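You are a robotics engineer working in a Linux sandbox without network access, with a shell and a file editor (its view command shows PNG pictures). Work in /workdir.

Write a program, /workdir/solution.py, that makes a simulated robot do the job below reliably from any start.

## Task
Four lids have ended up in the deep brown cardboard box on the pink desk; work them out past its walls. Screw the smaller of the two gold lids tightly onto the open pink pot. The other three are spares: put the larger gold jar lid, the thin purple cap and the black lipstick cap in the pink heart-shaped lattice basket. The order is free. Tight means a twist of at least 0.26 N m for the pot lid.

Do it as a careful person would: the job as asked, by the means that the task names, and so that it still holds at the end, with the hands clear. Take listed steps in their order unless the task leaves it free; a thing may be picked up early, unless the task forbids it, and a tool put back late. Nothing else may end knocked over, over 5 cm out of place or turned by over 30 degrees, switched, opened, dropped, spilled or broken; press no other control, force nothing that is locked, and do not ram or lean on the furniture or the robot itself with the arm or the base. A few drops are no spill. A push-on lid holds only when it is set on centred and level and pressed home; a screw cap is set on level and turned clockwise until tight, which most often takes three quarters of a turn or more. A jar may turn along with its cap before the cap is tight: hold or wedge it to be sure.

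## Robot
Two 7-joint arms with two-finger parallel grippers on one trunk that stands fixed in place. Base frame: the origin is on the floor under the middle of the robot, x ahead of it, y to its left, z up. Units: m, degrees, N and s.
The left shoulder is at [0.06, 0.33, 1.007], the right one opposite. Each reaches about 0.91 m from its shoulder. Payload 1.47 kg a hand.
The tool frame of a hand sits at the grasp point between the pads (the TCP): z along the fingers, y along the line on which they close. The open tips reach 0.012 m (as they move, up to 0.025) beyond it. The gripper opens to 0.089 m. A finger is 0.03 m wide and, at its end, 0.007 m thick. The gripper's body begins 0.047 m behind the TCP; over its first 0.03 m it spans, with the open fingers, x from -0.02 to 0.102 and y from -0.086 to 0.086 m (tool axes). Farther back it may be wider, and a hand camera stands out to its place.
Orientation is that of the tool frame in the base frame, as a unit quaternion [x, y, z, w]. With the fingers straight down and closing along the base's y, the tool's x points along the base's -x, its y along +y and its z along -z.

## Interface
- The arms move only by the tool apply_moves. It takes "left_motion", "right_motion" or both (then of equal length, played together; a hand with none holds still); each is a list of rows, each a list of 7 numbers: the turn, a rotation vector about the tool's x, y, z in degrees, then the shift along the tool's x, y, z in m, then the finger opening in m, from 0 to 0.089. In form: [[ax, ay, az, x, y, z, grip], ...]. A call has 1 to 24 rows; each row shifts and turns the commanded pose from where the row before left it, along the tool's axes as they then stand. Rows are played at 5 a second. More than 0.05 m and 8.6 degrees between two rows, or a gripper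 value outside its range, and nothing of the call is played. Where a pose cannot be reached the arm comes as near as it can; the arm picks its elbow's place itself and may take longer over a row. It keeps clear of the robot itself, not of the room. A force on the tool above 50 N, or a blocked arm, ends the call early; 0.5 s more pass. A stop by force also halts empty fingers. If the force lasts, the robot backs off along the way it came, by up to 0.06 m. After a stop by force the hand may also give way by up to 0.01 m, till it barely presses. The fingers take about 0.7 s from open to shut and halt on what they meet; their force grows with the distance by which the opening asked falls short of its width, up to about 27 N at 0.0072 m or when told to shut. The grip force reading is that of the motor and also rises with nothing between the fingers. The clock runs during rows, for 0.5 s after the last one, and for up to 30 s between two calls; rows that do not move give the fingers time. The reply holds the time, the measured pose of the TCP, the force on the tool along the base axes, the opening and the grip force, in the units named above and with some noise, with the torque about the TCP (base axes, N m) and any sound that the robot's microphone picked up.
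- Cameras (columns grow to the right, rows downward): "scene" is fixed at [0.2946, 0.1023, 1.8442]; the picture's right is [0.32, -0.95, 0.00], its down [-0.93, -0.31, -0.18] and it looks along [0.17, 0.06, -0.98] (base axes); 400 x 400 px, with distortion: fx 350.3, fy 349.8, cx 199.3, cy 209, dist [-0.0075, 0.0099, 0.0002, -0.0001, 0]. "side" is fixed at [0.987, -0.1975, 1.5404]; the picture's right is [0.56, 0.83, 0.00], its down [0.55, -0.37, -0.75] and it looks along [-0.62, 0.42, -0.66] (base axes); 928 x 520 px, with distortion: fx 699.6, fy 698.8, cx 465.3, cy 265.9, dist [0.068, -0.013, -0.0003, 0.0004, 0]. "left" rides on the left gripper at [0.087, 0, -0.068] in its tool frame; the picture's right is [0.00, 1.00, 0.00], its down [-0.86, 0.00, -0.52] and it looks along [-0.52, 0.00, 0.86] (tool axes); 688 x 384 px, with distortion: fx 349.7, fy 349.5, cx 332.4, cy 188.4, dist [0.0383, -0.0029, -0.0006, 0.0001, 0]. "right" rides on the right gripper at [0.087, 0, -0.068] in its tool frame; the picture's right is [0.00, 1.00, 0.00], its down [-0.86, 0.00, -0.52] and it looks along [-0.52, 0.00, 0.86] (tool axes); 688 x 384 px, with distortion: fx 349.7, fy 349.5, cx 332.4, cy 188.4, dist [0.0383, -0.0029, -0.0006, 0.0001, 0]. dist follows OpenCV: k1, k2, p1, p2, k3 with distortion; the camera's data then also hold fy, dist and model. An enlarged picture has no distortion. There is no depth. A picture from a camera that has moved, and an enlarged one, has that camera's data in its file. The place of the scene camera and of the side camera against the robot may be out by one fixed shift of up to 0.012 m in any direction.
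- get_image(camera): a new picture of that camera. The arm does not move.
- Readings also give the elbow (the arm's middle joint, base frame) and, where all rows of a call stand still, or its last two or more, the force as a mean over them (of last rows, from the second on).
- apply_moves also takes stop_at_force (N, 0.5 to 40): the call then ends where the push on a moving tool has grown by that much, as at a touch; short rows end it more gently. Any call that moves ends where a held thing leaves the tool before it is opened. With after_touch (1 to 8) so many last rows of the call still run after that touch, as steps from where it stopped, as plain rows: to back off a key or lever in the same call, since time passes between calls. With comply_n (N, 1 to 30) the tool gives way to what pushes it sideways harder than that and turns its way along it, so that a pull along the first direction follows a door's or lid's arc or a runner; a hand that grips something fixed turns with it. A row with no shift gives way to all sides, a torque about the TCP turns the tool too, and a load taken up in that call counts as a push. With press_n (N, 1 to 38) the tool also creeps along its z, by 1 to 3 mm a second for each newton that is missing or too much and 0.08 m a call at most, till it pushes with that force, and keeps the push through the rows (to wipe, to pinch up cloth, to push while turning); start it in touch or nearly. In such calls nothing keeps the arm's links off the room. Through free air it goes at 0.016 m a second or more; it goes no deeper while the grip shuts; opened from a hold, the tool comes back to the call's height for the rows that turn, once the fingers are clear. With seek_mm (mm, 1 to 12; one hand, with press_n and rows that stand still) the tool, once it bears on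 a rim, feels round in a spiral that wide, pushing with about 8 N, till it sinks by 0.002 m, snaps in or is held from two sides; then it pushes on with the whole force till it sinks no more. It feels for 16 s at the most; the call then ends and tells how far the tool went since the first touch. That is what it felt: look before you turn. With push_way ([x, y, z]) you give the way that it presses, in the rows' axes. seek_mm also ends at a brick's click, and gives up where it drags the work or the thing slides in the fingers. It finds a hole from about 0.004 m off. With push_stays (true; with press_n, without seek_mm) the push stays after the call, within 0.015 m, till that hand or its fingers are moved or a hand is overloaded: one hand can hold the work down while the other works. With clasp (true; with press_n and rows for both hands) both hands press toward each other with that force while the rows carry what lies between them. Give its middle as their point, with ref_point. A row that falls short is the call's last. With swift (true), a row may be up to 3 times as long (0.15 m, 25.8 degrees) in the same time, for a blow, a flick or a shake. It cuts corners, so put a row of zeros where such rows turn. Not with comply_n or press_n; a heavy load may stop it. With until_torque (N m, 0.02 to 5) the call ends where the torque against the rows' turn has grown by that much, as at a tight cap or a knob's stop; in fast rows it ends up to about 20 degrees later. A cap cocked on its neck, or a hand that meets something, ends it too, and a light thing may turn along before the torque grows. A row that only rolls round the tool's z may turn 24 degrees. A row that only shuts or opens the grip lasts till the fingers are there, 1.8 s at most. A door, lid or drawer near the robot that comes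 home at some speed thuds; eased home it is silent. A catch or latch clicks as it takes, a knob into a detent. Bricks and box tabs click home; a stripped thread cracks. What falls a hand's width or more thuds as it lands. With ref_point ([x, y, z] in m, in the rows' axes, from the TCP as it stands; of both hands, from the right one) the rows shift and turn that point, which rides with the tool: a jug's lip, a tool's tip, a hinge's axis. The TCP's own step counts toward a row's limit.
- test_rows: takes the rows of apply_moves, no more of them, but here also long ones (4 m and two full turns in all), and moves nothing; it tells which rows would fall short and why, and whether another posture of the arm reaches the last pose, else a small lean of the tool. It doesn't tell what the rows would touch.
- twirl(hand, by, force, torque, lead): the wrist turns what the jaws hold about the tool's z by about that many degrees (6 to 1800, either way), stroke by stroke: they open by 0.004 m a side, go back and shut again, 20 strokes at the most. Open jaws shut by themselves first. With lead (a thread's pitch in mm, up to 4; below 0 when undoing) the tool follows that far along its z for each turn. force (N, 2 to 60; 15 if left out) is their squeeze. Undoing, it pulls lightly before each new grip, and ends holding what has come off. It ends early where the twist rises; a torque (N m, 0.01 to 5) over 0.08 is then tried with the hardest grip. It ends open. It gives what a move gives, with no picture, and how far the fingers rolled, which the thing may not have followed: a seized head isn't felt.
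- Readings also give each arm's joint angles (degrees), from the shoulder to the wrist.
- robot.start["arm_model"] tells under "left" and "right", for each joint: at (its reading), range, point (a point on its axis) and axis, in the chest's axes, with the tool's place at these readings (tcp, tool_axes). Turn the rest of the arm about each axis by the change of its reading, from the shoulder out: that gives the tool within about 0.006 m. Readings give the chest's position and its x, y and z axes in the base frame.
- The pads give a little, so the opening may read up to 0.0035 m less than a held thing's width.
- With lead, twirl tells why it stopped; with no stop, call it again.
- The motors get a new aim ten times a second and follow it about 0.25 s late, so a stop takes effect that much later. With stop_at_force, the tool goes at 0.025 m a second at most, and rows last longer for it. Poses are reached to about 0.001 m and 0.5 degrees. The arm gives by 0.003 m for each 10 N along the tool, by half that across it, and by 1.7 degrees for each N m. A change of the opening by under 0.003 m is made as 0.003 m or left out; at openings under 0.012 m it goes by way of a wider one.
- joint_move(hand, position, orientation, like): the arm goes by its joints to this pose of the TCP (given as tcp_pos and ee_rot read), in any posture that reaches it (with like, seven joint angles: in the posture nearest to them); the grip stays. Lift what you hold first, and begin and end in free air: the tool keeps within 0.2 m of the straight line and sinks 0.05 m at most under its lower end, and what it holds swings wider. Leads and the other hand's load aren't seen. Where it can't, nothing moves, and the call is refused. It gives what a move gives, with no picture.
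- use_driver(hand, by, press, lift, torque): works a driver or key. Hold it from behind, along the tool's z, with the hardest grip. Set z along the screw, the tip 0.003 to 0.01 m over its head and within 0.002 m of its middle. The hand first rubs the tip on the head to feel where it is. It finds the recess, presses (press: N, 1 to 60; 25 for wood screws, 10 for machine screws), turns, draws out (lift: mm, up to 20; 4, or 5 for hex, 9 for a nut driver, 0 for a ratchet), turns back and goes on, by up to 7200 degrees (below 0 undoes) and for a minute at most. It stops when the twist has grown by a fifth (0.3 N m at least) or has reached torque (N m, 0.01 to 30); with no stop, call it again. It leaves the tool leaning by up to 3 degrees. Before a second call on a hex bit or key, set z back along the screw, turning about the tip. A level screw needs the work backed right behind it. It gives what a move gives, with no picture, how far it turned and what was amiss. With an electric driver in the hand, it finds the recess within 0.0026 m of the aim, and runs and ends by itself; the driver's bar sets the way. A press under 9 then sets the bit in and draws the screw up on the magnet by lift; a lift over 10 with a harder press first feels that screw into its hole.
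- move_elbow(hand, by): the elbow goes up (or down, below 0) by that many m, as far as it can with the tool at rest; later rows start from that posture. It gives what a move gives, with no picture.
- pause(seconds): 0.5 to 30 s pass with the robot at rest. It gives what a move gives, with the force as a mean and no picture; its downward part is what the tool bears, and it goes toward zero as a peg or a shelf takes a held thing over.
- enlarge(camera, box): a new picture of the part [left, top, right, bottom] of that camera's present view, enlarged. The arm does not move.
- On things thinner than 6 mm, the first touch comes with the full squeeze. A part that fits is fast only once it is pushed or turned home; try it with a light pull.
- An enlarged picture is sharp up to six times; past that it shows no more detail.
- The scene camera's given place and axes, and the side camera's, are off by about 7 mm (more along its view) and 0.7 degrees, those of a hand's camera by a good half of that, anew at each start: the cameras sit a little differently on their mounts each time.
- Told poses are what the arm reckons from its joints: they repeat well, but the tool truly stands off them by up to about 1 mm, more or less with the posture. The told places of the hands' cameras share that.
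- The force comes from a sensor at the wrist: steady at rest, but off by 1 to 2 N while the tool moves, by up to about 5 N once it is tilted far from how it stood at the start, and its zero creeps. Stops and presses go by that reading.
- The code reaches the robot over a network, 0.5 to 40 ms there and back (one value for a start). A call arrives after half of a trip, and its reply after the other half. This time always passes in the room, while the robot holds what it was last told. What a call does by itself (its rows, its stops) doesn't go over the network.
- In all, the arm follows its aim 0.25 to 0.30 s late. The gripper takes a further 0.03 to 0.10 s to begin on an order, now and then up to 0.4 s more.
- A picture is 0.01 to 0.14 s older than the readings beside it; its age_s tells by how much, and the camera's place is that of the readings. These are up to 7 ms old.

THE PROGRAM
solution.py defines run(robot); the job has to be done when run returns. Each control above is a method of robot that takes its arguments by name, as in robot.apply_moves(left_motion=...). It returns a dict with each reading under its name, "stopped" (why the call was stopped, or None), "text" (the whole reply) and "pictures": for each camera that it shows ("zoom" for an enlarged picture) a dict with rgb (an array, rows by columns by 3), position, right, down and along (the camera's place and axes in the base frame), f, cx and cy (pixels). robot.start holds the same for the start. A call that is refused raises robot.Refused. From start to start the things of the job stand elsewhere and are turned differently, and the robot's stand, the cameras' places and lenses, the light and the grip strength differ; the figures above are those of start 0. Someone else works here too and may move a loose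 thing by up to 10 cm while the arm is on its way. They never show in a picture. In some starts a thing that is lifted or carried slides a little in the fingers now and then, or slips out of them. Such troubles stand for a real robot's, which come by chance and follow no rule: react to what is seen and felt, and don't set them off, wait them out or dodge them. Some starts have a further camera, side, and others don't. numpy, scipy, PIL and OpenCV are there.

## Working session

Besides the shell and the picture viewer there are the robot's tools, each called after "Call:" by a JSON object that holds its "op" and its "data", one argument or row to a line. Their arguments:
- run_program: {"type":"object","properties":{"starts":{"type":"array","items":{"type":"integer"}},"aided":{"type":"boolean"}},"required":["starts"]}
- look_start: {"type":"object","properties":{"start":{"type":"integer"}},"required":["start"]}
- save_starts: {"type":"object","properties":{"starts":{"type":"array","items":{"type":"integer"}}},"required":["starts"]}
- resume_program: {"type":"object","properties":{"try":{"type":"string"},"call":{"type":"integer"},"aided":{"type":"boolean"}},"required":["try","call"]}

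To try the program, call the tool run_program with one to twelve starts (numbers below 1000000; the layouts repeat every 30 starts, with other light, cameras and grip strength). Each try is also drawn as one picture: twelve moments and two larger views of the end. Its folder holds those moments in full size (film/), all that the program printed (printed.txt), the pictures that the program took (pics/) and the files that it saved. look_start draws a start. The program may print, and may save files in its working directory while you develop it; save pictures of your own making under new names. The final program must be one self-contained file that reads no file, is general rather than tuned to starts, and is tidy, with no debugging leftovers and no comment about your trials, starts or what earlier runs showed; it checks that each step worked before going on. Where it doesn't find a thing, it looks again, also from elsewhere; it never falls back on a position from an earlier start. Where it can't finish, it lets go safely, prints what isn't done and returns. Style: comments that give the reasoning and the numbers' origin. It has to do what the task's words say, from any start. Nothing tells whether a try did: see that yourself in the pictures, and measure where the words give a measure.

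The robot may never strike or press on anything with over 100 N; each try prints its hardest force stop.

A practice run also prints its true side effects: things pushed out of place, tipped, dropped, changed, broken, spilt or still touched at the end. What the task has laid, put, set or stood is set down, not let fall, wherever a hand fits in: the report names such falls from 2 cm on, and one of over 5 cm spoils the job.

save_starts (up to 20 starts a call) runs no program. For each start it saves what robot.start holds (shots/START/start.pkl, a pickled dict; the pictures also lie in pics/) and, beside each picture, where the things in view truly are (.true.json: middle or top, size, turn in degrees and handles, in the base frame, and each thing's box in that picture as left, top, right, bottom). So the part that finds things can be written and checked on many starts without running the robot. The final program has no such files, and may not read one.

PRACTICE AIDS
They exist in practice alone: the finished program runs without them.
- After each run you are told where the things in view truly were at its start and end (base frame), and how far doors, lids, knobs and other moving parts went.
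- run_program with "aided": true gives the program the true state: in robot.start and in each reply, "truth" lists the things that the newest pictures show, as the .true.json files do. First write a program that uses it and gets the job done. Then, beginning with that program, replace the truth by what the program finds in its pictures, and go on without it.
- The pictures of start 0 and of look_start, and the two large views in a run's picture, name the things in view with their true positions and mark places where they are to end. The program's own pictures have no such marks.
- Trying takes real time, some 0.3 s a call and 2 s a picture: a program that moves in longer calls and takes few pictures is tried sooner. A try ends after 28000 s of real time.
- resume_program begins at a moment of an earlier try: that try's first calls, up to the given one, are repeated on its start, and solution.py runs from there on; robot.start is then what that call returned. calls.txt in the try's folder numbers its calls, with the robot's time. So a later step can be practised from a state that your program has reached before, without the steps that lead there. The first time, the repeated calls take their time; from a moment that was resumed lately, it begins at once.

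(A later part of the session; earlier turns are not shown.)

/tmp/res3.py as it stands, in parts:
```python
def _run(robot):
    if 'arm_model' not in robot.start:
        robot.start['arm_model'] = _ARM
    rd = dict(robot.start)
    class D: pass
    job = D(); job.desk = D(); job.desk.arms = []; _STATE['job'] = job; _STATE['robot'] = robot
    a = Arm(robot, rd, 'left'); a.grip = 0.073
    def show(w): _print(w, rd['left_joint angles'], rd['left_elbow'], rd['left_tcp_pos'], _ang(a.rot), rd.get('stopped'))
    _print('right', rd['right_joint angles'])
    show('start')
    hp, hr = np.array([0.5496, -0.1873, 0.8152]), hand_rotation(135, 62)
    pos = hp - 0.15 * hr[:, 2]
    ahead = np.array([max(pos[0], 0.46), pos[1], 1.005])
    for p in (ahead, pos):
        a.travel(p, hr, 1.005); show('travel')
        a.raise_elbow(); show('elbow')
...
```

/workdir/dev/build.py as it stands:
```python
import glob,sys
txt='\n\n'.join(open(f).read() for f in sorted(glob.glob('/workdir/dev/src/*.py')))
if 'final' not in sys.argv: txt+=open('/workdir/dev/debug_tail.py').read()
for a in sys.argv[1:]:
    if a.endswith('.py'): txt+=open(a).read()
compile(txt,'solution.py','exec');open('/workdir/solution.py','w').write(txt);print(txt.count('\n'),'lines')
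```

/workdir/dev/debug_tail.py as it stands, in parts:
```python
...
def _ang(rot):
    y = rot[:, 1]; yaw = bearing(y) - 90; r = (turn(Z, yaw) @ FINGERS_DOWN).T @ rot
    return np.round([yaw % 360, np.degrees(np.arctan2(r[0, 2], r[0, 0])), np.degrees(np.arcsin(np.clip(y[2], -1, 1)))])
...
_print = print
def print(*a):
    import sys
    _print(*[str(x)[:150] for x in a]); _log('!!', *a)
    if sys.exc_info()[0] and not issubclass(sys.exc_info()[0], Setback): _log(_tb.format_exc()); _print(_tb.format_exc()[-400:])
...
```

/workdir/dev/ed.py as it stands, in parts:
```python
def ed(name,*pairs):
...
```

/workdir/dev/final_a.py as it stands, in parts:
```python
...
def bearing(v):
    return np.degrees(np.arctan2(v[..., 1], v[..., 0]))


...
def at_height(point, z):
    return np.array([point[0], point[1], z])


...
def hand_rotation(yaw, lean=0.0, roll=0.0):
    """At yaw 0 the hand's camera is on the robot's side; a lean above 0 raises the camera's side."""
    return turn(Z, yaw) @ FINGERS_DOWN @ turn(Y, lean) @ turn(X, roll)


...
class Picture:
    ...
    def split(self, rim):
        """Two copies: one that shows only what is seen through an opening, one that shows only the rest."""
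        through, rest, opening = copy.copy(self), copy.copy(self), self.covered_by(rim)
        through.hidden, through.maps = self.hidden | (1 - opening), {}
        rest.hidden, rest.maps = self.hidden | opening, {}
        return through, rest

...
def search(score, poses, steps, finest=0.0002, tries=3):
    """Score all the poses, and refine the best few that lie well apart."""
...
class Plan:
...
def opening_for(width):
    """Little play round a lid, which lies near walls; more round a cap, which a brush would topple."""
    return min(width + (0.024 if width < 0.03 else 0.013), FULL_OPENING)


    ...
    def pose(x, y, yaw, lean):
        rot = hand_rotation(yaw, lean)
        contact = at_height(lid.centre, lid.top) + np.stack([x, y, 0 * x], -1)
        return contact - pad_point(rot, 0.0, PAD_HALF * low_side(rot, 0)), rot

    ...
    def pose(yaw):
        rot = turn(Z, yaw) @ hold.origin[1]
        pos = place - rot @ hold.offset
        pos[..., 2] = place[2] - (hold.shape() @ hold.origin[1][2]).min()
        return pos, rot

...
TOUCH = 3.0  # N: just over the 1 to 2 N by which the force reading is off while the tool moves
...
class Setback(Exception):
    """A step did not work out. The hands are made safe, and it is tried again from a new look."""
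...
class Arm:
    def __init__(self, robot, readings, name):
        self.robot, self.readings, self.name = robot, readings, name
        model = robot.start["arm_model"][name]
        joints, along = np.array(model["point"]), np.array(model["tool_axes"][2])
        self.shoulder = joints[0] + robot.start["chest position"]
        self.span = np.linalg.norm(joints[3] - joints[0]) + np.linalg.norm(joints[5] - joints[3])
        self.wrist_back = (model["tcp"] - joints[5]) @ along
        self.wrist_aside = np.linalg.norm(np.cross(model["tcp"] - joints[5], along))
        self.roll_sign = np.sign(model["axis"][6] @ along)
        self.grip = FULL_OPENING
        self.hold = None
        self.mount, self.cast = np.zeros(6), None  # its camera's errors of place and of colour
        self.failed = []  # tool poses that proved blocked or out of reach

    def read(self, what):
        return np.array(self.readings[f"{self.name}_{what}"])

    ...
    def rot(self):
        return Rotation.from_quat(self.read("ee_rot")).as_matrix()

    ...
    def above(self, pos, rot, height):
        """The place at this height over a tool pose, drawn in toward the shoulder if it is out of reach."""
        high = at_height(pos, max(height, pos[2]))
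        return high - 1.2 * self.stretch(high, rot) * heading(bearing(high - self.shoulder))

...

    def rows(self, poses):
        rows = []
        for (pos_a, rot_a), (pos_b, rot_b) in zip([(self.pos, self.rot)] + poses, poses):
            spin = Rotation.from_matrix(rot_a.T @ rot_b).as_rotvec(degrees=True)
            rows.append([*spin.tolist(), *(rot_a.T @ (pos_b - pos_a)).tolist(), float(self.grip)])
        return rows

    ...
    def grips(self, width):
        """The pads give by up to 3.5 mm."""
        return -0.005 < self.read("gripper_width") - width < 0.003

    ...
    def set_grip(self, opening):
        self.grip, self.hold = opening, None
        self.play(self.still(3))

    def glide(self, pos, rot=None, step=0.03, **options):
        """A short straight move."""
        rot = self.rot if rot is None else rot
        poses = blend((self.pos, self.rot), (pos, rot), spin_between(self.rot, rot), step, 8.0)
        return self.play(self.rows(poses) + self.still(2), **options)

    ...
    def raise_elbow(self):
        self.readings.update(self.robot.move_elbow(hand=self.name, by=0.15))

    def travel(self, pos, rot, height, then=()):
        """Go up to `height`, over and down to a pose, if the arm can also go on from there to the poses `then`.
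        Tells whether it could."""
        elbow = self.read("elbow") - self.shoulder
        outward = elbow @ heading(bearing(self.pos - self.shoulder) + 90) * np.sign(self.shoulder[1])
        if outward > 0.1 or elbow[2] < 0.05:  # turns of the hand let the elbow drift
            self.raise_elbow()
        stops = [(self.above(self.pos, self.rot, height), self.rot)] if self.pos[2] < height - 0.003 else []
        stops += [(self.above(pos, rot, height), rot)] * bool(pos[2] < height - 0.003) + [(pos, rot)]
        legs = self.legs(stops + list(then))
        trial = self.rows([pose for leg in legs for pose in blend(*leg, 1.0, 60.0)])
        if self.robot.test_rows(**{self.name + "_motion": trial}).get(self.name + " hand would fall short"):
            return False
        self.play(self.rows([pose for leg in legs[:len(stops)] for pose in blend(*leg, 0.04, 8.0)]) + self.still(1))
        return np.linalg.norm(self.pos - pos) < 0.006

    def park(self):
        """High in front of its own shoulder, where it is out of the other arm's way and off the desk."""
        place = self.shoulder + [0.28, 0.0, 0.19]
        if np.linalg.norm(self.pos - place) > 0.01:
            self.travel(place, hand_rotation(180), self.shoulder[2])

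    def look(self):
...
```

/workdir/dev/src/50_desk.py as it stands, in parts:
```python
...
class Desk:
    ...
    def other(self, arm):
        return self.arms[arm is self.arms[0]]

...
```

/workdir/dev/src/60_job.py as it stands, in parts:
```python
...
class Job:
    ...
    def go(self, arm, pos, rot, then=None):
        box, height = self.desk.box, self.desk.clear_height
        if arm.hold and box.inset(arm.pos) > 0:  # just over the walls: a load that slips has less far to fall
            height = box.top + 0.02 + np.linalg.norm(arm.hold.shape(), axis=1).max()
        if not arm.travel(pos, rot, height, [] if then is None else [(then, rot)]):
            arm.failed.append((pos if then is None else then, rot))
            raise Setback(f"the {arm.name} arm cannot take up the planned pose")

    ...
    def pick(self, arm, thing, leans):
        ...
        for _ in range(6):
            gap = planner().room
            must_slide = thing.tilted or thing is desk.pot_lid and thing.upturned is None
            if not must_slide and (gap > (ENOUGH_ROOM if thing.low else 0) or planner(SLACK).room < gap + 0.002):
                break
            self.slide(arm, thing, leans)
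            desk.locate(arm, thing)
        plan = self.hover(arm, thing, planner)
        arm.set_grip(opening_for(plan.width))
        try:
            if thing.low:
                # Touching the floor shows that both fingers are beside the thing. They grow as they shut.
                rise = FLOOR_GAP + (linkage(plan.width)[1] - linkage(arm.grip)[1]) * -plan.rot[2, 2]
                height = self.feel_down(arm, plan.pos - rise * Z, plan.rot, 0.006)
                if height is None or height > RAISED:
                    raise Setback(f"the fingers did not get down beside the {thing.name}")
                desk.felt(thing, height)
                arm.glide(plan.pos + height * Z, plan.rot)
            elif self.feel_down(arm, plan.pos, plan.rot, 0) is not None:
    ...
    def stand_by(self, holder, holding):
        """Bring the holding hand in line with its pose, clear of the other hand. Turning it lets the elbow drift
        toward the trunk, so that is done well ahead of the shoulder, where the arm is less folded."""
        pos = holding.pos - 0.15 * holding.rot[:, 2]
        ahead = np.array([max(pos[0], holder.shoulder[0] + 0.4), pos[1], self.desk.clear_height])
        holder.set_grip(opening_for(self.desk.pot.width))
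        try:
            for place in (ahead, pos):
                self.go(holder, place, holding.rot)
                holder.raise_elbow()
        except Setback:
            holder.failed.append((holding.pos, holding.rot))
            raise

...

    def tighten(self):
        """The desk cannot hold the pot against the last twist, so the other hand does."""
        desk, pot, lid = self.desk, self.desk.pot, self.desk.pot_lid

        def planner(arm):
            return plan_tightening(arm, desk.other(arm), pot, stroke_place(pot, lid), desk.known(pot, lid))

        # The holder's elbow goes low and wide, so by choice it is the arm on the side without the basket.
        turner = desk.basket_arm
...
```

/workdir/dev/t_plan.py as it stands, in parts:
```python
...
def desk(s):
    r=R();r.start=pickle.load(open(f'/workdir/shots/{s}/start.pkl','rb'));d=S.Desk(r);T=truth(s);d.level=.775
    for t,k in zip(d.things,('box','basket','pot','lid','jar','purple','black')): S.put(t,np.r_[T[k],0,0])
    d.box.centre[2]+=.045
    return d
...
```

View /workdir/runs/045_start100/film.png

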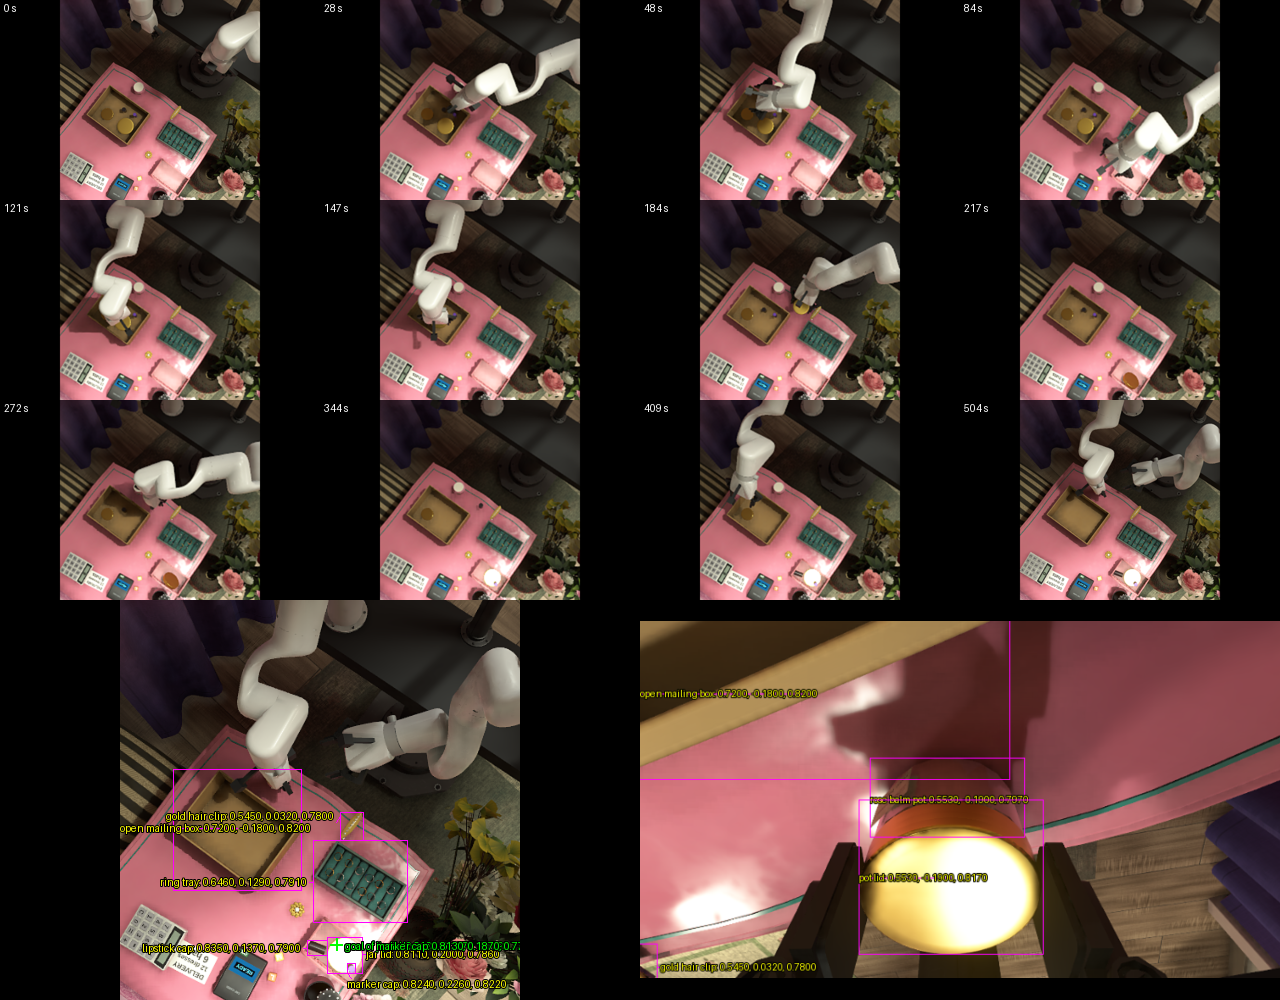

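```bash
cd /workdir; python3 - <<'E'
import glob,re
for f in sorted(glob.glob('runs/040_*/log.txt'))+sorted(glob.glob('runs/034_*/log.txt'))+sorted(glob.glob('runs/030_*/log.txt')):
    t=open(f).read()
    for m in re.finditer(r'> stand_by +(\w+)\s*\n((?:  #.*\n)+)',t):
        ls=[l for l in m.group(2).split('\n') if f' {m.group(1)[0]} n' in l]
        print(f[5:19],m.group(1)[0],re.search(r' a(\[.*?\])',ls[-1]).group(1),[re.search(r' e(\[.*?\])',l).group(1) for l in ls[1:]])
E
python3 - <<'E'
s=open('/tmp/res3.py').read()
a=s.index("    hp, hr ="); b=s.index('_ARM =')
s=s[:a]+'''    j0, p0, q0 = list(rd['left_joint angles']), list(rd['left_tcp_pos']), list(rd['left_ee_rot'])
    for x, yaw in ((0.5255, 133), (0.5255, 131), (0.5255, 135), (0.5255, 128)):
        hp, hr = np.array([x, -0.1879, 0.8152]), hand_rotation(yaw, 62)
        pos = hp - 0.15 * hr[:, 2]
        ahead = np.array([max(pos[0], 0.46), pos[1], 1.005])
        for p in (ahead, pos):
            a.travel(p, hr, 1.005); show('travel')
            a.raise_elbow(); show('elbow')
        if rd['left_elbow'][2] < 1.15: break
        a.travel(ahead, hr, 1.005)
        rd.update(robot.joint_move(hand='left', position=p0, orientation=q0, like=j0)); show('reset')
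'''+s[b:]
open('/tmp/res4.py','w').write(s)
E
python3 dev/build.py /tmp/res4.py
```

```text
040_start130/l l [135.  62.   0.] ['[0.11 0.27 1.29]', '[0.11 0.27 1.29]', '[0.17 0.2  1.25]', '[0.17 0.2  1.25]']
040_start82/lo r [258.  62.   0.] ['[ 0.1  -0.36  1.3 ]', '[ 0.1  -0.36  1.3 ]', '[ 0.11 -0.37  1.3 ]', '[ 0.11 -0.37  1.3 ]']
040_start83/lo r [230.  62.  -0.] ['[-0.01 -0.23  1.28]', '[ 0.03 -0.27  1.3 ]', '[-0.04 -0.21  1.26]', '[ 0.04 -0.26  1.3 ]']
040_start84/lo r [250.  62.   0.] ['[ 0.03 -0.44  1.28]', '[ 0.01 -0.37  1.3 ]', '[ 0.01 -0.38  1.3 ]', '[ 0.01 -0.38  1.3 ]']
040_start85/lo r [254.  62.  -0.] ['[ 0.03 -0.49  1.26]', '[ 0.02 -0.37  1.3 ]', '[ 0.02 -0.37  1.3 ]', '[ 0.02 -0.37  1.3 ]']
040_start86/lo r [254.  62.  -0.] ['[ 0.01 -0.49  1.25]', '[ 0.02 -0.39  1.3 ]', '[ 0.06 -0.37  1.3 ]', '[ 0.06 -0.37  1.3 ]']
040_start87/lo r [237.  62.  -0.] ['[-0.03 -0.31  1.29]', '[-0.03 -0.31  1.29]', '[-0.02 -0.31  1.29]', '[-0.02 -0.31  1.29]']
040_start88/lo r [254.  62.  -0.] ['[ 0.01 -0.48  1.26]', '[ 0.03 -0.36  1.3 ]', '[ 0.08 -0.35  1.3 ]', '[ 0.08 -0.35  1.3 ]']
040_start89/lo r [238.  62.  -0.] ['[ 0.17 -0.41  1.27]', '[ 0.14 -0.34  1.29]', '[-0.04 -0.12  1.2 ]', '[ 0.08 -0.2   1.28]']
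040_start90/lo r [262.  62.  -0.] ['[ 0.04 -0.5   1.25]', '[ 0.06 -0.36  1.3 ]', '[ 0.06 -0.36  1.3 ]', '[ 0.06 -0.36  1.3 ]']
040_start91/lo r [251.  62.   0.] ['[ 0.03 -0.5   1.25]', '[ 0.02 -0.38  1.3 ]', '[ 0.05 -0.37  1.3 ]', '[ 0.05 -0.37  1.3 ]']
040_start92/lo r [264.  62.   0.] ['[ 0.06 -0.37  1.3 ]', '[ 0.06 -0.37  1.3 ]', '[ 0.09 -0.36  1.3 ]', '[ 0.09 -0.36  1.3 ]']
034_start62/lo r [263.  62.   0.] ['[ 0.07 -0.35  1.3 ]', '[ 0.07 -0.35  1.3 ]', '[ 0.09 -0.35  1.3 ]', '[ 0.09 -0.35  1.3 ]']
034_start62/lo r [263.  62.  -0.] ['[ 0.07 -0.34  1.3 ]', '[ 0.07 -0.34  1.3 ]', '[ 0.1  -0.35  1.3 ]', '[ 0.1  -0.35  1.3 ]']
034_start70/lo l [133.  62.   0.] ['[0.1  0.27 1.3 ]', '[0.1  0.27 1.3 ]', '[0.12 0.17 1.25]', '[0.14 0.18 1.25]']
034_start72/lo r [256.  62.  -0.] ['[ 0.03 -0.4   1.3 ]', '[ 0.03 -0.36  1.3 ]', '[ 0.03 -0.36  1.3 ]', '[ 0.03 -0.36  1.3 ]']
034_start73/lo r [230.  62.  -0.] ['[ 0.14 -0.4   1.29]', '[ 0.1  -0.34  1.3 ]', '[ 0.12 -0.23  1.28]', '[ 0.12 -0.23  1.28]']
034_start74/lo r [251.  62.   0.] ['[ 0.05 -0.44  1.28]', '[ 0.03 -0.39  1.3 ]', '[ 0.08 -0.35  1.3 ]', '[ 0.08 -0.35  1.3 ]']
034_start75/lo r [232.  62.   0.] ['[ 0.18 -0.44  1.26]', '[ 0.12 -0.37  1.3 ]', '[ 0.12 -0.23  1.28]', '[ 0.12 -0.23  1.28]']
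034_start76/lo r [258.  62.  -0.] ['[ 0.03 -0.45  1.28]', '[ 0.03 -0.36  1.3 ]', '[ 0.05 -0.36  1.3 ]', '[ 0.05 -0.36  1.3 ]']
034_start77/lo r [225.  62.  -0.] ['[ 0.1  -0.38  1.3 ]', '[ 0.09 -0.36  1.3 ]', '[ 0.13 -0.23  1.28]', '[ 0.13 -0.23  1.28]']
034_start78/lo r [249.  62.  -0.] ['[ 0.01 -0.42  1.29]', '[ 0.01 -0.41  1.29]', '[ 0.05 -0.39  1.3 ]', '[ 0.04 -0.36  1.3 ]']
034_start79/lo r [230.  62.  -0.] ['[ 0.19 -0.41  1.26]', '[ 0.11 -0.33  1.3 ]', '[ 0.11 -0.21  1.27]', '[ 0.11 -0.21  1.27]']
034_start80/lo r [253.  62.  -0.] ['[ 0.02 -0.32  1.3 ]', '[ 0.02 -0.32  1.3 ]', '[-0.04 -0.33  1.29]', '[-0.04 -0.33  1.29]']
034_start81/lo r [268.  62.   0.] ['[ 0.09 -0.35  1.3 ]', '[ 0.09 -0.34  1.3 ]', '[ 0.11 -0.35  1.3 ]', '[ 0.11 -0.35  1.3 ]']
2014 lines
```

Call:
{"op": "resume_program", "data": {
  "try": "044_start100",
  "call": 268
}}

```text
start 100: the program ran to its end; ended at 550 s after 37 calls; force stops 0; side effects: rose balm/cap is still touched; picture: runs/046_start100/film.png
truly, at the start (base frame, m): rose balm pot middle [0.552, -0.189, 0.797], turned 122.0 degrees; jar lid middle [0.745, -0.13, 0.786], turned -90.0 degrees; lattice basket top [0.813, 0.187, 0.779], turned -90.0 degrees; lipstick cap middle [0.685, -0.18, 0.8], turned -90.0 degrees; marker cap middle [0.675, -0.12, 0.808], turned -90.0 degrees; gold hair clip middle [0.545, 0.032, 0.78], turned -2.0 degrees; finger ring middle [0.627, 0.082, 0.798], turned -84.0 degrees; finger ring middle [0.629, 0.052, 0.798], turned -79.0 degrees; finger ring middle [0.627, 0.113, 0.798], turned -93.0 degrees
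truly, at the end (base frame, m): rose balm pot middle [0.553, -0.19, 0.797], turned 116.0 degrees; jar lid middle [0.811, 0.2, 0.786], turned 68.0 degrees; lattice basket top [0.813, 0.187, 0.779], turned -90.0 degrees; lipstick cap middle [0.835, 0.137, 0.79], turned 16.0 degrees; marker cap middle [0.824, 0.226, 0.822], turned 164.0 degrees; pot lid middle [0.553, -0.19, 0.817], turned 107.0 degrees; open mailing box middle [0.72, -0.18, 0.82], turned -90.0 degrees; gold hair clip middle [0.545, 0.032, 0.78], turned -2.0 degrees; finger ring middle [0.629, 0.052, 0.798], turned -79.0 degrees; finger ring middle [0.672, 0.057, 0.798], turned -82.0 degrees; finger ring middle [0.627, 0.082, 0.798], turned -84.0 degrees; finger ring middle [0.668, 0.084, 0.798], turned -81.0 degrees; finger ring middle [0.627, 0.113, 0.798], turned -93.0 degrees; finger ring middle [0.669, 0.114, 0.798], turned -80.0 degrees; ring tray middle [0.646, 0.129, 0.791], turned -87.0 degrees; flower brooch middle [0.792, 0.045, 0.78], turned -90.0 degrees
.1972] [180.   0.   0.] None
travel [158.4, -16.7, -100.5, 139.4, 33.3, -31.7, -39.4] [0.1662, 0.3159, 1.285] [0.4604, -0.0912, 1.0045] [133.  62.  -0.] None
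elbow [161.0, -12.7, -105.8, 140.5, 26.0, -30.1, -30.3] [0.1509, 0.308, 1.2899] [0.4603, -0.0911, 1.0046] [133.  62.  -0.] None
travel [175.4, -47.5, -114.2, 141.3, 25.2, -59.5, -50.6] [0.294, 0.301, 1.1891] [0.4351, -0.0922, 0.8856] [133.  62.   0.] None
elbow [175.4, -47.4, -114.2, 141.4, 25.2, -59.4, -50.5] [0.2931, 0.3011, 1.189] [0.4352, -0.0921, 0.8859] [133.  62.   0.] None
reset [0.4, -31.8, -0.2, 107.4, 0.2, 104.1, 0.3] [-0.0499, 0.331, 1.284] [0.3399, 0.3285, 1.197] [180.   0.   0.] None
travel [55.2, 1.7, -7.4, 119.9, 163.2, 3.6, -163.6] [0.1001, 0.284, 1.298] [0.4599, -0.086, 1.0037] [131.  62.  -0.] None
elbow [55.2, 1.7, -7.3, 120.0, 163.0, 3.6, -163.4] [0.1001, 0.284, 1.298] [0.4597, -0.0859, 1.0038] [131.  62.   0.] None
travel [61.4, 11.1, -13.5, 130.1, 174.9, 23.0, -173.5] [0.1219, 0.2422, 1.2853] [0.4391, -0.0885, 0.8852] [131.  62.  -0.] None
elbow [61.5, 11.0, -13.6, 130.2, 175.1, 23.0, -173.7] [0.1221, 0.2431, 1.285] [0.4388, -0.0884, 0.8852] [131.  62.  -0.] None
reset [0.1, -31.9, -0.1, 107.6, 0.1, 104.1, 0.6] [-0.0511, 0.3301, 1.2829] [0.3391, 0.3297, 1.1968] [181.   0.   0.] None
travel [95.4, 6.1, -49.6, 141.9, -2.9, -27.8, 6.9] [0.0941, 0.2611, 1.2951] [0.4576, -0.0952, 1.0052] [135.  62.  -0.] None
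elbow [95.2, 6.1, -49.4, 141.9, -3.1, -27.8, 7.1] [0.0941, 0.2618, 1.295] [0.4574, -0.0954, 1.0052] [135.  62.  -0.] None
travel [89.5, 31.4, -43.4, 144.4, -6.6, -50.8, 25.2] [0.098, 0.1451, 1.237] [0.4316, -0.095, 0.885] [135.  62.  -0.] None
elbow [66.0, 24.8, -15.7, 144.6, 3.5, -50.3, 6.5] [0.142, 0.182, 1.2518] [0.4317, -0.0948, 0.8858] [135.  62.  -0.] None
reset [0.5, -31.7, -0.4, 107.4, 0.0, 104.3, 0.4] [-0.049, 0.3311, 1.2842] [0.3394, 0.3295, 1.1971] [180.  -0.   0.] None
travel [61.1, 0.7, -12.3, 122.1, 147.5, 5.4, -149.2] [0.096, 0.2868, 1.299] [0.46, -0.0833, 1.0048] [128.  62.  -0.] None
elbow [61.1, 0.7, -12.3, 122.1, 147.3, 5.5, -148.9] [0.096, 0.2868, 1.299] [0.46, -0.0831, 1.0046] [128.  62.  -0.] None
travel [59.5, 11.0, -12.9, 130.6, 166.1, 24.4, -167.7] [0.1239, 0.244, 1.285] [0.4449, -0.0838, 0.8856] [128.  62.  -0.] None
elbow [59.5, 11.0, -12.9, 130.6, 166.1, 24.3, -167.7] [0.1237, 0.245, 1.285] [0.445, -0.084, 0.886] [128.  62.  -0.] None
reset [0.3, -31.8, -0.1, 107.5, 0.0, 104.1, 0.6] [-0.05, 0.3311, 1.2841] [0.3396, 0.329, 1.197] [180.   0.   0.] None
```

```bash
cd /workdir; cp -r dev/src dev/src_a; python3 - <<'E'
import sys; sys.path.insert(0,'dev')
from ed import ed
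ed('40',
'''        self.roll_sign = np.sign(model["axis"][6] @ along)
''','''        self.pan_sign, self.roll_sign = np.sign(model["axis"][0] @ Z), np.sign(model["axis"][6] @ along)
''',
'''    def rows(self, poses):
''','''    @contextlib.contextmanager
    def trying(self, plan):
        """Should the step fail, later plans keep away from its pose."""
        try:
            yield
        except Setback:
            self.failed.append((plan.pos, plan.rot))
            raise

    def rows(self, poses):
''',
'''    def travel(self, pos, rot, height, then=()):
''','''    def unwind(self, pos, rot):
        """Go through free air by the joints, into a plain posture: the elbow up, no link twisted."""
        like = [float(self.pan_sign * bearing(pos - self.shoulder)), 0, 0, 120, 0, 40, 0]
        orientation = Rotation.from_matrix(rot).as_quat().tolist()
        self.readings.update(self.robot.joint_move(hand=self.name, position=pos.tolist(), orientation=orientation,
                                                   like=like))

    def travel(self, pos, rot, height, then=()):
''',
'''        place = self.shoulder + [0.28, 0.0, 0.19]
        if np.linalg.norm(self.pos - place) > 0.01:
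            self.travel(place, hand_rotation(180), self.shoulder[2])
''','''        place, rot, height = self.shoulder + [0.28, 0.0, 0.19], hand_rotation(180), self.shoulder[2]
        if np.linalg.norm(self.pos - place) > 0.01 and not self.travel(place, rot, height):
            self.glide(self.above(self.pos, self.rot, height))
            with contextlib.suppress(self.robot.Refused):
                self.unwind(place, rot)
''')
ed('60',
'''        arm.set_grip(opening_for(plan.width))
        try:
            if thing.low:''','''        arm.set_grip(opening_for(plan.width))
        try:
            if thing.low:''',
('''        try:
            for place in (ahead, pos):''','''    def tighten(self):'''),
'''        with holder.trying(holding):
            self.go(holder, ahead, holding.rot)
            holder.raise_elbow()
            # With the upper arm near upright, the first and third joints can wind up against each other. Past
            # a quarter turn, reaching on would take the first one to its end and the elbow down to the desk.
            if abs(holder.read("joint angles")[0] - holder.pan_sign * bearing(ahead - holder.shoulder)) > 75:
                holder.unwind(ahead, holding.rot)
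            self.go(holder, pos, holding.rot)
            holder.raise_elbow()
            if holder.read("elbow")[2] < holder.shoulder[2] + 0.15:  # half of the upper arm's length
                raise Setback("the holding arm cannot keep its elbow up")

    def hold_pot(self, holder, holding):
        with holder.trying(holding):
            holder.glide(holding.pos - 0.04 * holding.rot[:, 2], holding.rot)
            touched = holder.glide(holding.pos, holding.rot, stop_at_force=TOUCH + 1)
            if not touched and np.linalg.norm(holder.pos - holding.pos) < 0.004:
                holder.set_grip(0.0)
            if not holder.grips(self.desk.pot.width):
                raise Setback("the holding hand did not get round the pot")

''')
E
sed -n '/def stand_by/,/def tighten/p' dev/src/60_job.py; cat dev/ed.py
python3 - <<'E'
s=open('/tmp/res3.py').read()
a=s.index("    hp, hr ="); b=s.index('_ARM =')
s=s[:a]+'''    j0, p0, q0 = list(rd['left_joint angles']), list(rd['left_tcp_pos']), list(rd['left_ee_rot'])
    for mode in ('unwind', 'park'):
      for x, yaw in ((0.5255, 133), (0.5255, 132.5), (0.5255, 133.5), (0.5255, 132), (0.5255, 134)):
        hp, hr = np.array([x, -0.1879, 0.8152]), hand_rotation(yaw, 62)
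        pos = hp - 0.15 * hr[:, 2]
        ahead = np.array([max(pos[0], 0.46), pos[1], 1.005])
        a.travel(ahead, hr, 1.005); a.raise_elbow(); show('ahead')
        bad = abs(a.read("joint angles")[0] - a.pan_sign * bearing(ahead - a.shoulder)) > 75
        if bad:
            if mode == 'unwind': a.unwind(ahead, hr); show('unwound')
            a.travel(pos, hr, 1.005); a.raise_elbow(); show('pos')
            if mode == 'unwind':
                a.glide(hp - 0.07 * hr[:, 2], hr); show('near'); a.glide(pos, hr)
        a.park(); show('park')
        if bad: break
'''+s[b:]
open('/tmp/res4.py','w').write(s)
E
python3 dev/build.py /tmp/res4.py
```

```text
    def stand_by(self, holder, holding):
        """Bring the holding hand in line with its pose, clear of the other hand. Turning it lets the elbow drift
        toward the trunk, so that is done well ahead of the shoulder, where the arm is less folded."""
        pos = holding.pos - 0.15 * holding.rot[:, 2]
        ahead = np.array([max(pos[0], holder.shoulder[0] + 0.4), pos[1], self.desk.clear_height])
        holder.set_grip(opening_for(self.desk.pot.width))
        with holder.trying(holding):
            self.go(holder, ahead, holding.rot)
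            holder.raise_elbow()
            # With the upper arm near upright, the first and third joints can wind up against each other. Past
            # a quarter turn, reaching on would take the first one to its end and the elbow down to the desk.
            if abs(holder.read("joint angles")[0] - holder.pan_sign * bearing(ahead - holder.shoulder)) > 75:
                holder.unwind(ahead, holding.rot)
            self.go(holder, pos, holding.rot)
            holder.raise_elbow()
            if holder.read("elbow")[2] < holder.shoulder[2] + 0.15:  # half of the upper arm's length
                raise Setback("the holding arm cannot keep its elbow up")

    def hold_pot(self, holder, holding):
        with holder.trying(holding):
            holder.glide(holding.pos - 0.04 * holding.rot[:, 2], holding.rot)
            touched = holder.glide(holding.pos, holding.rot, stop_at_force=TOUCH + 1)
            if not touched and np.linalg.norm(holder.pos - holding.pos) < 0.004:
                holder.set_grip(0.0)
            if not holder.grips(self.desk.pot.width):
                raise Setback("the holding hand did not get round the pot")

    def tighten(self):
def ed(name,*pairs):
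    import glob
    p=glob.glob(f'/workdir/dev/src/{name}*')[0] if name[0].isdigit() else name;s=open(p).read()
    for a,b in zip(pairs[::2],pairs[1::2]):
        if isinstance(a,tuple):
            i=s.index(a[0]);j=s.index(a[1],i) if a[1] else len(s);s=s[:i]+b+s[j:]
        else:
            assert s.count(a)==1,(s.count(a),a);s=s.replace(a,b)
    open(p,'w').write(s)
2040 lines
```

Call:
{"op": "resume_program", "data": {
  "try": "044_start100",
  "call": 268
}}

```text
start 100: the program ran to its end; ended at 554 s after 36 calls; force stops 0; side effects: rose balm/cap is still touched; picture: runs/047_start100/film.png
truly, at the start (base frame, m): rose balm pot middle [0.552, -0.189, 0.797], turned 122.0 degrees; jar lid middle [0.745, -0.13, 0.786], turned -90.0 degrees; lattice basket top [0.813, 0.187, 0.779], turned -90.0 degrees; lipstick cap middle [0.685, -0.18, 0.8], turned -90.0 degrees; marker cap middle [0.675, -0.12, 0.808], turned -90.0 degrees; gold hair clip middle [0.545, 0.032, 0.78], turned -2.0 degrees; finger ring middle [0.627, 0.082, 0.798], turned -84.0 degrees; finger ring middle [0.629, 0.052, 0.798], turned -79.0 degrees; finger ring middle [0.627, 0.113, 0.798], turned -93.0 degrees
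truly, at the end (base frame, m): rose balm pot middle [0.553, -0.19, 0.797], turned 116.0 degrees; jar lid middle [0.811, 0.2, 0.786], turned 68.0 degrees; lattice basket top [0.813, 0.187, 0.779], turned -90.0 degrees; lipstick cap middle [0.835, 0.137, 0.79], turned 16.0 degrees; marker cap middle [0.824, 0.226, 0.822], turned 164.0 degrees; pot lid middle [0.553, -0.19, 0.817], turned 107.0 degrees; open mailing box middle [0.72, -0.18, 0.82], turned -90.0 degrees; gold hair clip middle [0.545, 0.032, 0.78], turned -2.0 degrees; finger ring middle [0.629, 0.052, 0.798], turned -79.0 degrees; finger ring middle [0.672, 0.057, 0.798], turned -82.0 degrees; finger ring middle [0.627, 0.082, 0.798], turned -84.0 degrees; finger ring middle [0.668, 0.084, 0.798], turned -81.0 degrees; finger ring middle [0.627, 0.113, 0.798], turned -93.0 degrees; finger ring middle [0.669, 0.114, 0.798], turned -80.0 degrees; ring tray middle [0.646, 0.129, 0.791], turned -87.0 degrees; flower brooch middle [0.792, 0.045, 0.78], turned -90.0 degrees
right [17.9, 18.1, -2.2, 116.9, 1.0, 45.0, 36.5]
start [0.3, -31.7, -0.1, 107.3, 0.1, 104.2, 0.5] [-0.0492, 0.3311, 1.284] [0.3397, 0.3291, 1.1972] [180.   0.   0.] None
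ahead [160.7, -12.7, -105.6, 140.6, 25.6, -30.1, -29.8] [0.1508, 0.3081, 1.29] [0.4602, -0.091, 1.0047] [133.  62.   0.] None
unwound [45.2, 4.1, 0.4, 142.4, -3.0, -28.6, 1.7] [0.1111, 0.2781, 1.2961] [0.4597, -0.0912, 1.0047] [133.  62.  -0.] None
pos [47.6, 23.5, 2.5, 144.8, 4.2, -50.3, -2.1] [0.17, 0.207, 1.255] [0.4348, -0.0911, 0.886] [133.  62.   0.] None
near [46.9, 37.2, 2.4, 128.0, 2.8, -47.1, -2.5] [0.2079, 0.1688, 1.2089] [0.4836, -0.1427, 0.8479] [133.  62.  -0.] None
park [36.1, -35.5, -20.4, 107.1, -11.9, 106.1, 15.7] [-0.034, 0.421, 1.2738] [0.3396, 0.3315, 1.1962] [180.   0.   0.] None
ahead [73.0, 4.7, -29.4, 142.0, -8.2, -28.2, 7.5] [0.105, 0.2711, 1.2952] [0.462, -0.0899, 1.0038] [133.  62.  -0.] None
park [32.2, -35.0, -18.4, 107.6, -10.4, 105.5, 14.2] [-0.0389, 0.412, 1.2761] [0.3389, 0.3307, 1.195] [180.   0.   0.] None
ahead [86.9, 5.7, -45.1, 142.0, -14.2, -28.7, 13.5] [0.1008, 0.2659, 1.295] [0.4593, -0.0902, 1.0029] [133.  62.   0.] None
park [23.1, -33.2, -13.2, 107.2, -7.6, 105.0, 10.0] [-0.0432, 0.387, 1.28] [0.3395, 0.3301, 1.1973] [180.   0.  -0.] None
ahead [84.9, 5.1, -41.3, 142.1, -9.0, -28.4, 10.0] [0.1, 0.268, 1.295] [0.4596, -0.0914, 1.005] [133.  62.   0.] None
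park [16.1, -32.6, -9.3, 107.4, -5.1, 104.7, 7.0] [-0.0469, 0.3699, 1.2821] [0.3384, 0.3294, 1.1976] [180.   0.   0.] None
ahead [103.9, 9.8, -66.6, 140.8, -27.1, -30.6, 26.9] [0.0898, 0.2502, 1.292] [0.4601, -0.0888, 1.0032] [132.  62.  -0.] None
park [17.4, -32.9, -9.9, 107.6, -5.7, 104.5, 7.6] [-0.0482, 0.373, 1.2809] [0.3385, 0.3296, 1.1972] [180.   0.  -0.] None
ahead [85.9, 5.6, -41.7, 141.9, -7.1, -28.3, 9.1] [0.1001, 0.265, 1.2948] [0.4603, -0.0928, 1.0046] [134.  62.   0.] None
park [12.6, -32.0, -7.3, 107.1, -4.0, 104.5, 5.3] [-0.047, 0.3611, 1.2831] [0.3401, 0.33, 1.1977] [180.   0.   0.] None
```

```bash
cd /workdir; python3 - <<'E'
import sys; sys.path.insert(0,'dev')
from ed import ed
ed('40',
('''    def unwind(self, pos, rot):''','''    def travel(self, pos, rot, height, then=()):'''),
'''    def unwind(self, pos, rot):
        """Go through free air by the joints, if the arm can, into a plain posture: the elbow up, no link twisted."""
        like = [float(self.pan_sign * bearing(pos - self.shoulder)), 0, 0, 120, 0, 40, 0]
        pose = {"position": pos.tolist(), "orientation": Rotation.from_matrix(rot).as_quat().tolist()}
        with contextlib.suppress(self.robot.Refused):
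            self.readings.update(self.robot.joint_move(hand=self.name, like=like, **pose))

''',
'''            with contextlib.suppress(self.robot.Refused):
                self.unwind(place, rot)
''','''            self.unwind(place, rot)
''')
ed('60','''can wind up against each other. Past
            # a quarter turn, reaching on would take the first one to its end and the elbow down to the desk.''',
'''can wind up against each other. From about
            # a quarter turn on, reaching out would take the first one to its end and the elbow down to the desk.''')
s=open('/tmp/res3.py').read()
a=s.index("    hp, hr ="); b=s.index('_ARM =')
s=s[:a]+'''    hp, hr = np.array([0.5255, -0.1879, 0.8152]), hand_rotation(133, 62)
    pos = hp - 0.15 * hr[:, 2]
    ahead = np.array([max(pos[0], 0.46), pos[1], 1.005])
    a.travel(ahead, hr, 1.005); a.raise_elbow(); show('ahead')
    a.travel(pos, hr, 1.005); a.raise_elbow(); show('pos')
    a.glide(hp - 0.11 * hr[:, 2], hr); show('near')
    a.park(); show('park')
    r = Arm(robot, rd, 'right'); r.set_grip(0.07); r.glide(at_height(r.pos, 0.93)); r.park()
    def showr(w): _print(w, rd['right_joint angles'], rd['right_elbow'], rd['right_tcp_pos'], _ang(r.rot), rd.get('stopped'))
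    for yaw, p in ((254, [0.46, -0.12, 1.005]), (230, [0.46, -0.15, 1.005])):
        hr = hand_rotation(yaw, 62); p = np.array(p)
        r.travel(p, hr, 1.005); r.raise_elbow(); showr('R ahead')
        r.unwind(p, hr); showr('R unwound'); r.park()
'''+s[b:]
open('/tmp/res4.py','w').write(s)
E
python3 dev/build.py /tmp/res4.py
```

```text
2037 lines
```

Call:
{"op": "resume_program", "data": {
  "try": "044_start100",
  "call": 268
}}

```text
start 100: the program ran to its end; ended at 543 s after 29 calls; force stops 0; side effects: none; picture: runs/048_start100/film.png
truly, at the start (base frame, m): rose balm pot middle [0.552, -0.189, 0.797], turned 122.0 degrees; jar lid middle [0.745, -0.13, 0.786], turned -90.0 degrees; lattice basket top [0.813, 0.187, 0.779], turned -90.0 degrees; lipstick cap middle [0.685, -0.18, 0.8], turned -90.0 degrees; marker cap middle [0.675, -0.12, 0.808], turned -90.0 degrees; gold hair clip middle [0.545, 0.032, 0.78], turned -2.0 degrees; finger ring middle [0.627, 0.082, 0.798], turned -84.0 degrees; finger ring middle [0.629, 0.052, 0.798], turned -79.0 degrees; finger ring middle [0.627, 0.113, 0.798], turned -93.0 degrees
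truly, at the end (base frame, m): rose balm pot middle [0.553, -0.19, 0.797], turned 116.0 degrees; jar lid middle [0.811, 0.2, 0.786], turned 68.0 degrees; lattice basket top [0.813, 0.187, 0.779], turned -90.0 degrees; lipstick cap middle [0.835, 0.137, 0.79], turned 16.0 degrees; marker cap middle [0.824, 0.226, 0.822], turned 164.0 degrees
right [17.9, 18.1, -2.2, 116.9, 1.0, 45.0, 36.5]
start [0.3, -31.7, -0.1, 107.3, 0.1, 104.2, 0.5] [-0.0492, 0.3311, 1.284] [0.3397, 0.3291, 1.1972] [180.   0.   0.] None
ahead [161.0, -12.7, -105.8, 140.5, 26.0, -30.1, -30.3] [0.1509, 0.308, 1.2899] [0.4603, -0.0911, 1.0046] [133.  62.  -0.] None
pos [175.4, -47.4, -114.2, 141.4, 25.2, -59.4, -50.5] [0.2931, 0.3011, 1.189] [0.4352, -0.0921, 0.8859] [133.  62.   0.] None
near [175.6, -62.7, -109.4, 131.7, 27.3, -61.9, -67.3] [0.332, 0.301, 1.126] [0.4593, -0.1169, 0.8665] [133.  62.  -0.] None
park [-0.2, -31.5, -0.1, 107.1, 0.1, 104.5, -0.1] [-0.0481, 0.3302, 1.2838] [0.3398, 0.3308, 1.1971] [180.  -0.   0.] None
R ahead [46.3, -21.2, -34.9, 145.5, 70.8, 43.9, -115.1] [0.0361, -0.3978, 1.2959] [0.4605, -0.1198, 1.0053] [254.  62.  -0.] None
R unwound [85.0, -54.2, -69.6, 151.9, 11.8, 16.7, -74.5] [0.0891, -0.56, 1.193] [0.4599, -0.1198, 1.0046] [254.  62.  -0.] None
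R ahead [39.7, -30.2, -18.7, 154.5, 94.9, 18.4, -117.0] [-0.0088, -0.4091, 1.285] [0.4595, -0.1502, 1.0029] [230.  62.   0.] None
R unwound [73.8, -48.0, -54.7, 164.7, 19.9, -9.0, -60.8] [0.0459, -0.531, 1.226] [0.4597, -0.1495, 1.0051] [230.  62.  -0.] None
```

```bash
cd /workdir; python3 - <<'E'
import sys; sys.path.insert(0,'dev')
from ed import ed
ed('40',
('''    def unwind(self, pos, rot):''','''        pose = {"position"'''),
'''    def unwind(self, pos, rot, last_joints):
        """Go through free air by the joints, if the arm can, into a posture with the upper arm upright and
        untwisted, and the last four joints near these angles."""
        like = np.r_[self.pan_sign * bearing(pos - self.shoulder), 0, 0, last_joints].tolist()
''',
'''            self.unwind(place, rot)
''','''            self.unwind(place, rot, [110, 0, 100, 0])  # elbow bent, wrist straight down
''')
ed('60',
('''            if abs(holder.read("joint angles")[0] - holder.pan_sign''','''            self.go(holder, pos, holding.rot)'''),
'''            joints = holder.read("joint angles")
            if abs(joints[0] - holder.pan_sign * bearing(ahead - holder.shoulder)) > 75:
                holder.unwind(ahead, holding.rot, joints[3:])
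''')
s=open('/tmp/res4.py').read()
s=s.replace("a.raise_elbow(); show('ahead')\n","a.raise_elbow(); show('ahead')\n    a.unwind(ahead, hr, a.read('joint angles')[3:]); show('unwound')\n").replace("r.unwind(p, hr)","r.unwind(p, hr, r.read('joint angles')[3:])").replace("hp - 0.11 *","hp - 0.07 *")
open('/tmp/res4.py','w').write(s)
E
python3 dev/build.py /tmp/res4.py
```

```text
2040 lines
```

Call:
{"op": "resume_program", "data": {
  "try": "044_start100",
  "call": 268
}}

```text
start 100: the program ran to its end; ended at 539 s after 26 calls; force stops 0; side effects: none; picture: runs/049_start100/film.png
truly, at the start (base frame, m): rose balm pot middle [0.552, -0.189, 0.797], turned 122.0 degrees; jar lid middle [0.745, -0.13, 0.786], turned -90.0 degrees; lattice basket top [0.813, 0.187, 0.779], turned -90.0 degrees; lipstick cap middle [0.685, -0.18, 0.8], turned -90.0 degrees; marker cap middle [0.675, -0.12, 0.808], turned -90.0 degrees; gold hair clip middle [0.545, 0.032, 0.78], turned -2.0 degrees; finger ring middle [0.627, 0.082, 0.798], turned -84.0 degrees; finger ring middle [0.629, 0.052, 0.798], turned -79.0 degrees; finger ring middle [0.627, 0.113, 0.798], turned -93.0 degrees
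truly, at the end (base frame, m): rose balm pot middle [0.553, -0.19, 0.797], turned 116.0 degrees; jar lid middle [0.811, 0.2, 0.786], turned 68.0 degrees; lattice basket top [0.813, 0.187, 0.779], turned -90.0 degrees; lipstick cap middle [0.835, 0.137, 0.79], turned 16.0 degrees; marker cap middle [0.824, 0.226, 0.822], turned 164.0 degrees
right [17.9, 18.1, -2.2, 116.9, 1.0, 45.0, 36.5]
start [0.3, -31.7, -0.1, 107.3, 0.1, 104.2, 0.5] [-0.0492, 0.3311, 1.284] [0.3397, 0.3291, 1.1972] [180.   0.   0.] None
ahead [160.7, -12.7, -105.6, 140.6, 25.6, -30.1, -29.8] [0.1508, 0.3081, 1.29] [0.4602, -0.091, 1.0047] [133.  62.   0.] None
unwound [32.0, 4.3, 14.7, 142.3, 1.0, -28.6, -1.8] [0.1141, 0.2801, 1.2951] [0.4605, -0.0908, 1.0046] [133.  62.   0.] None
pos [31.9, 24.9, 19.7, 144.6, 7.9, -51.1, -11.0] [0.193, 0.226, 1.252] [0.4346, -0.0911, 0.8863] [133.  62.   0.] None
near [34.8, 38.8, 17.3, 127.7, 8.1, -48.2, -14.4] [0.2339, 0.1898, 1.2039] [0.4831, -0.1425, 0.8474] [133.  62.   0.] None
park [52.2, -38.8, -27.3, 105.6, -17.7, 109.4, 24.5] [-0.0108, 0.461, 1.2651] [0.3395, 0.3282, 1.1991] [180.  -0.  -0.] None
R ahead [51.2, -23.0, -39.0, 145.9, 69.4, 41.6, -114.0] [0.0381, -0.4109, 1.2929] [0.46, -0.1196, 1.0062] [254.  62.  -0.] None
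R unwound [18.1, -17.1, -10.1, 144.8, 77.1, 53.2, -117.9] [0.028, -0.3499, 1.302] [0.4603, -0.1201, 1.0055] [254.  62.  -0.] None
R ahead [37.6, -29.9, -16.9, 154.5, 95.4, 19.6, -116.9] [-0.0119, -0.405, 1.2859] [0.4595, -0.1494, 1.0039] [230.  62.  -0.] None
R unwound [16.8, -28.6, 0.6, 154.9, 97.5, 29.0, -115.3] [-0.0301, -0.3571, 1.2889] [0.4603, -0.1499, 1.0053] [230.  62.   0.] None
```

```bash
cd /workdir; python3 dev/build.py final; cp solution.py dev/final_b.py; diff dev/final_a.py solution.py; awk 'length>120' solution.py; python3 -m pyflakes solution.py 2>&1 | head
```

```text
1927 lines
1017c1017
<         self.roll_sign = np.sign(model["axis"][6] @ along)
---
>         self.pan_sign, self.roll_sign = np.sign(model["axis"][0] @ Z), np.sign(model["axis"][6] @ along)
1058a1059,1067
>     @contextlib.contextmanager
>     def trying(self, plan):
>         """Should the step fail, later plans keep away from its pose."""
>         try:
>             yield
>         except Setback:
>             self.failed.append((plan.pos, plan.rot))
>             raise
> 
1129a1139,1146
>     def unwind(self, pos, rot, last_joints):
>         """Go through free air by the joints, if the arm can, into a posture with the upper arm upright and
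>         untwisted, and the last four joints near these angles."""
>         like = np.r_[self.pan_sign * bearing(pos - self.shoulder), 0, 0, last_joints].tolist()
>         pose = {"position": pos.tolist(), "orientation": Rotation.from_matrix(rot).as_quat().tolist()}
>         with contextlib.suppress(self.robot.Refused):
>             self.readings.update(self.robot.joint_move(hand=self.name, like=like, **pose))
> 
1148,1150c1165,1168
<         place = self.shoulder + [0.28, 0.0, 0.19]
<         if np.linalg.norm(self.pos - place) > 0.01:
<             self.travel(place, hand_rotation(180), self.shoulder[2])
---
>         place, rot, height = self.shoulder + [0.28, 0.0, 0.19], hand_rotation(180), self.shoulder[2]
>         if np.linalg.norm(self.pos - place) > 0.01 and not self.travel(place, rot, height):
>             self.glide(self.above(self.pos, self.rot, height))
>             self.unwind(place, rot, [110, 0, 100, 0])  # elbow bent, wrist straight down
1753,1759c1771,1782
<         try:
<             for place in (ahead, pos):
<                 self.go(holder, place, holding.rot)
<                 holder.raise_elbow()
<         except Setback:
<             holder.failed.append((holding.pos, holding.rot))
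<             raise
---
>         with holder.trying(holding):
>             self.go(holder, ahead, holding.rot)
>             holder.raise_elbow()
>             # With the upper arm near upright, the first and third joints can wind up against each other. From about
>             # a quarter turn on, reaching out would take the first one to its end and the elbow down to the desk.
>             joints = holder.read("joint angles")
>             if abs(joints[0] - holder.pan_sign * bearing(ahead - holder.shoulder)) > 75:
>                 holder.unwind(ahead, holding.rot, joints[3:])
>             self.go(holder, pos, holding.rot)
>             holder.raise_elbow()
>             if holder.read("elbow")[2] < holder.shoulder[2] + 0.15:  # half of the upper arm's length
>                 raise Setback("the holding arm cannot keep its elbow up")
1762,1768c1785,1791
<         holder.glide(holding.pos - 0.04 * holding.rot[:, 2], holding.rot)
<         touched = holder.glide(holding.pos, holding.rot, stop_at_force=TOUCH + 1)
<         if not touched and np.linalg.norm(holder.pos - holding.pos) < 0.004:
<             holder.set_grip(0.0)
<         if not holder.grips(self.desk.pot.width):
<             holder.failed.append((holding.pos, holding.rot))
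<             raise Setback("the holding hand did not get round the pot")
---
>         with holder.trying(holding):
>             holder.glide(holding.pos - 0.04 * holding.rot[:, 2], holding.rot)
>             touched = holder.glide(holding.pos, holding.rot, stop_at_force=TOUCH + 1)
>             if not touched and np.linalg.norm(holder.pos - holding.pos) < 0.004:
>                 holder.set_grip(0.0)
>             if not holder.grips(self.desk.pot.width):
>                 raise Setback("the holding hand did not get round the pot")
python3.13: No module named pyflakes
```

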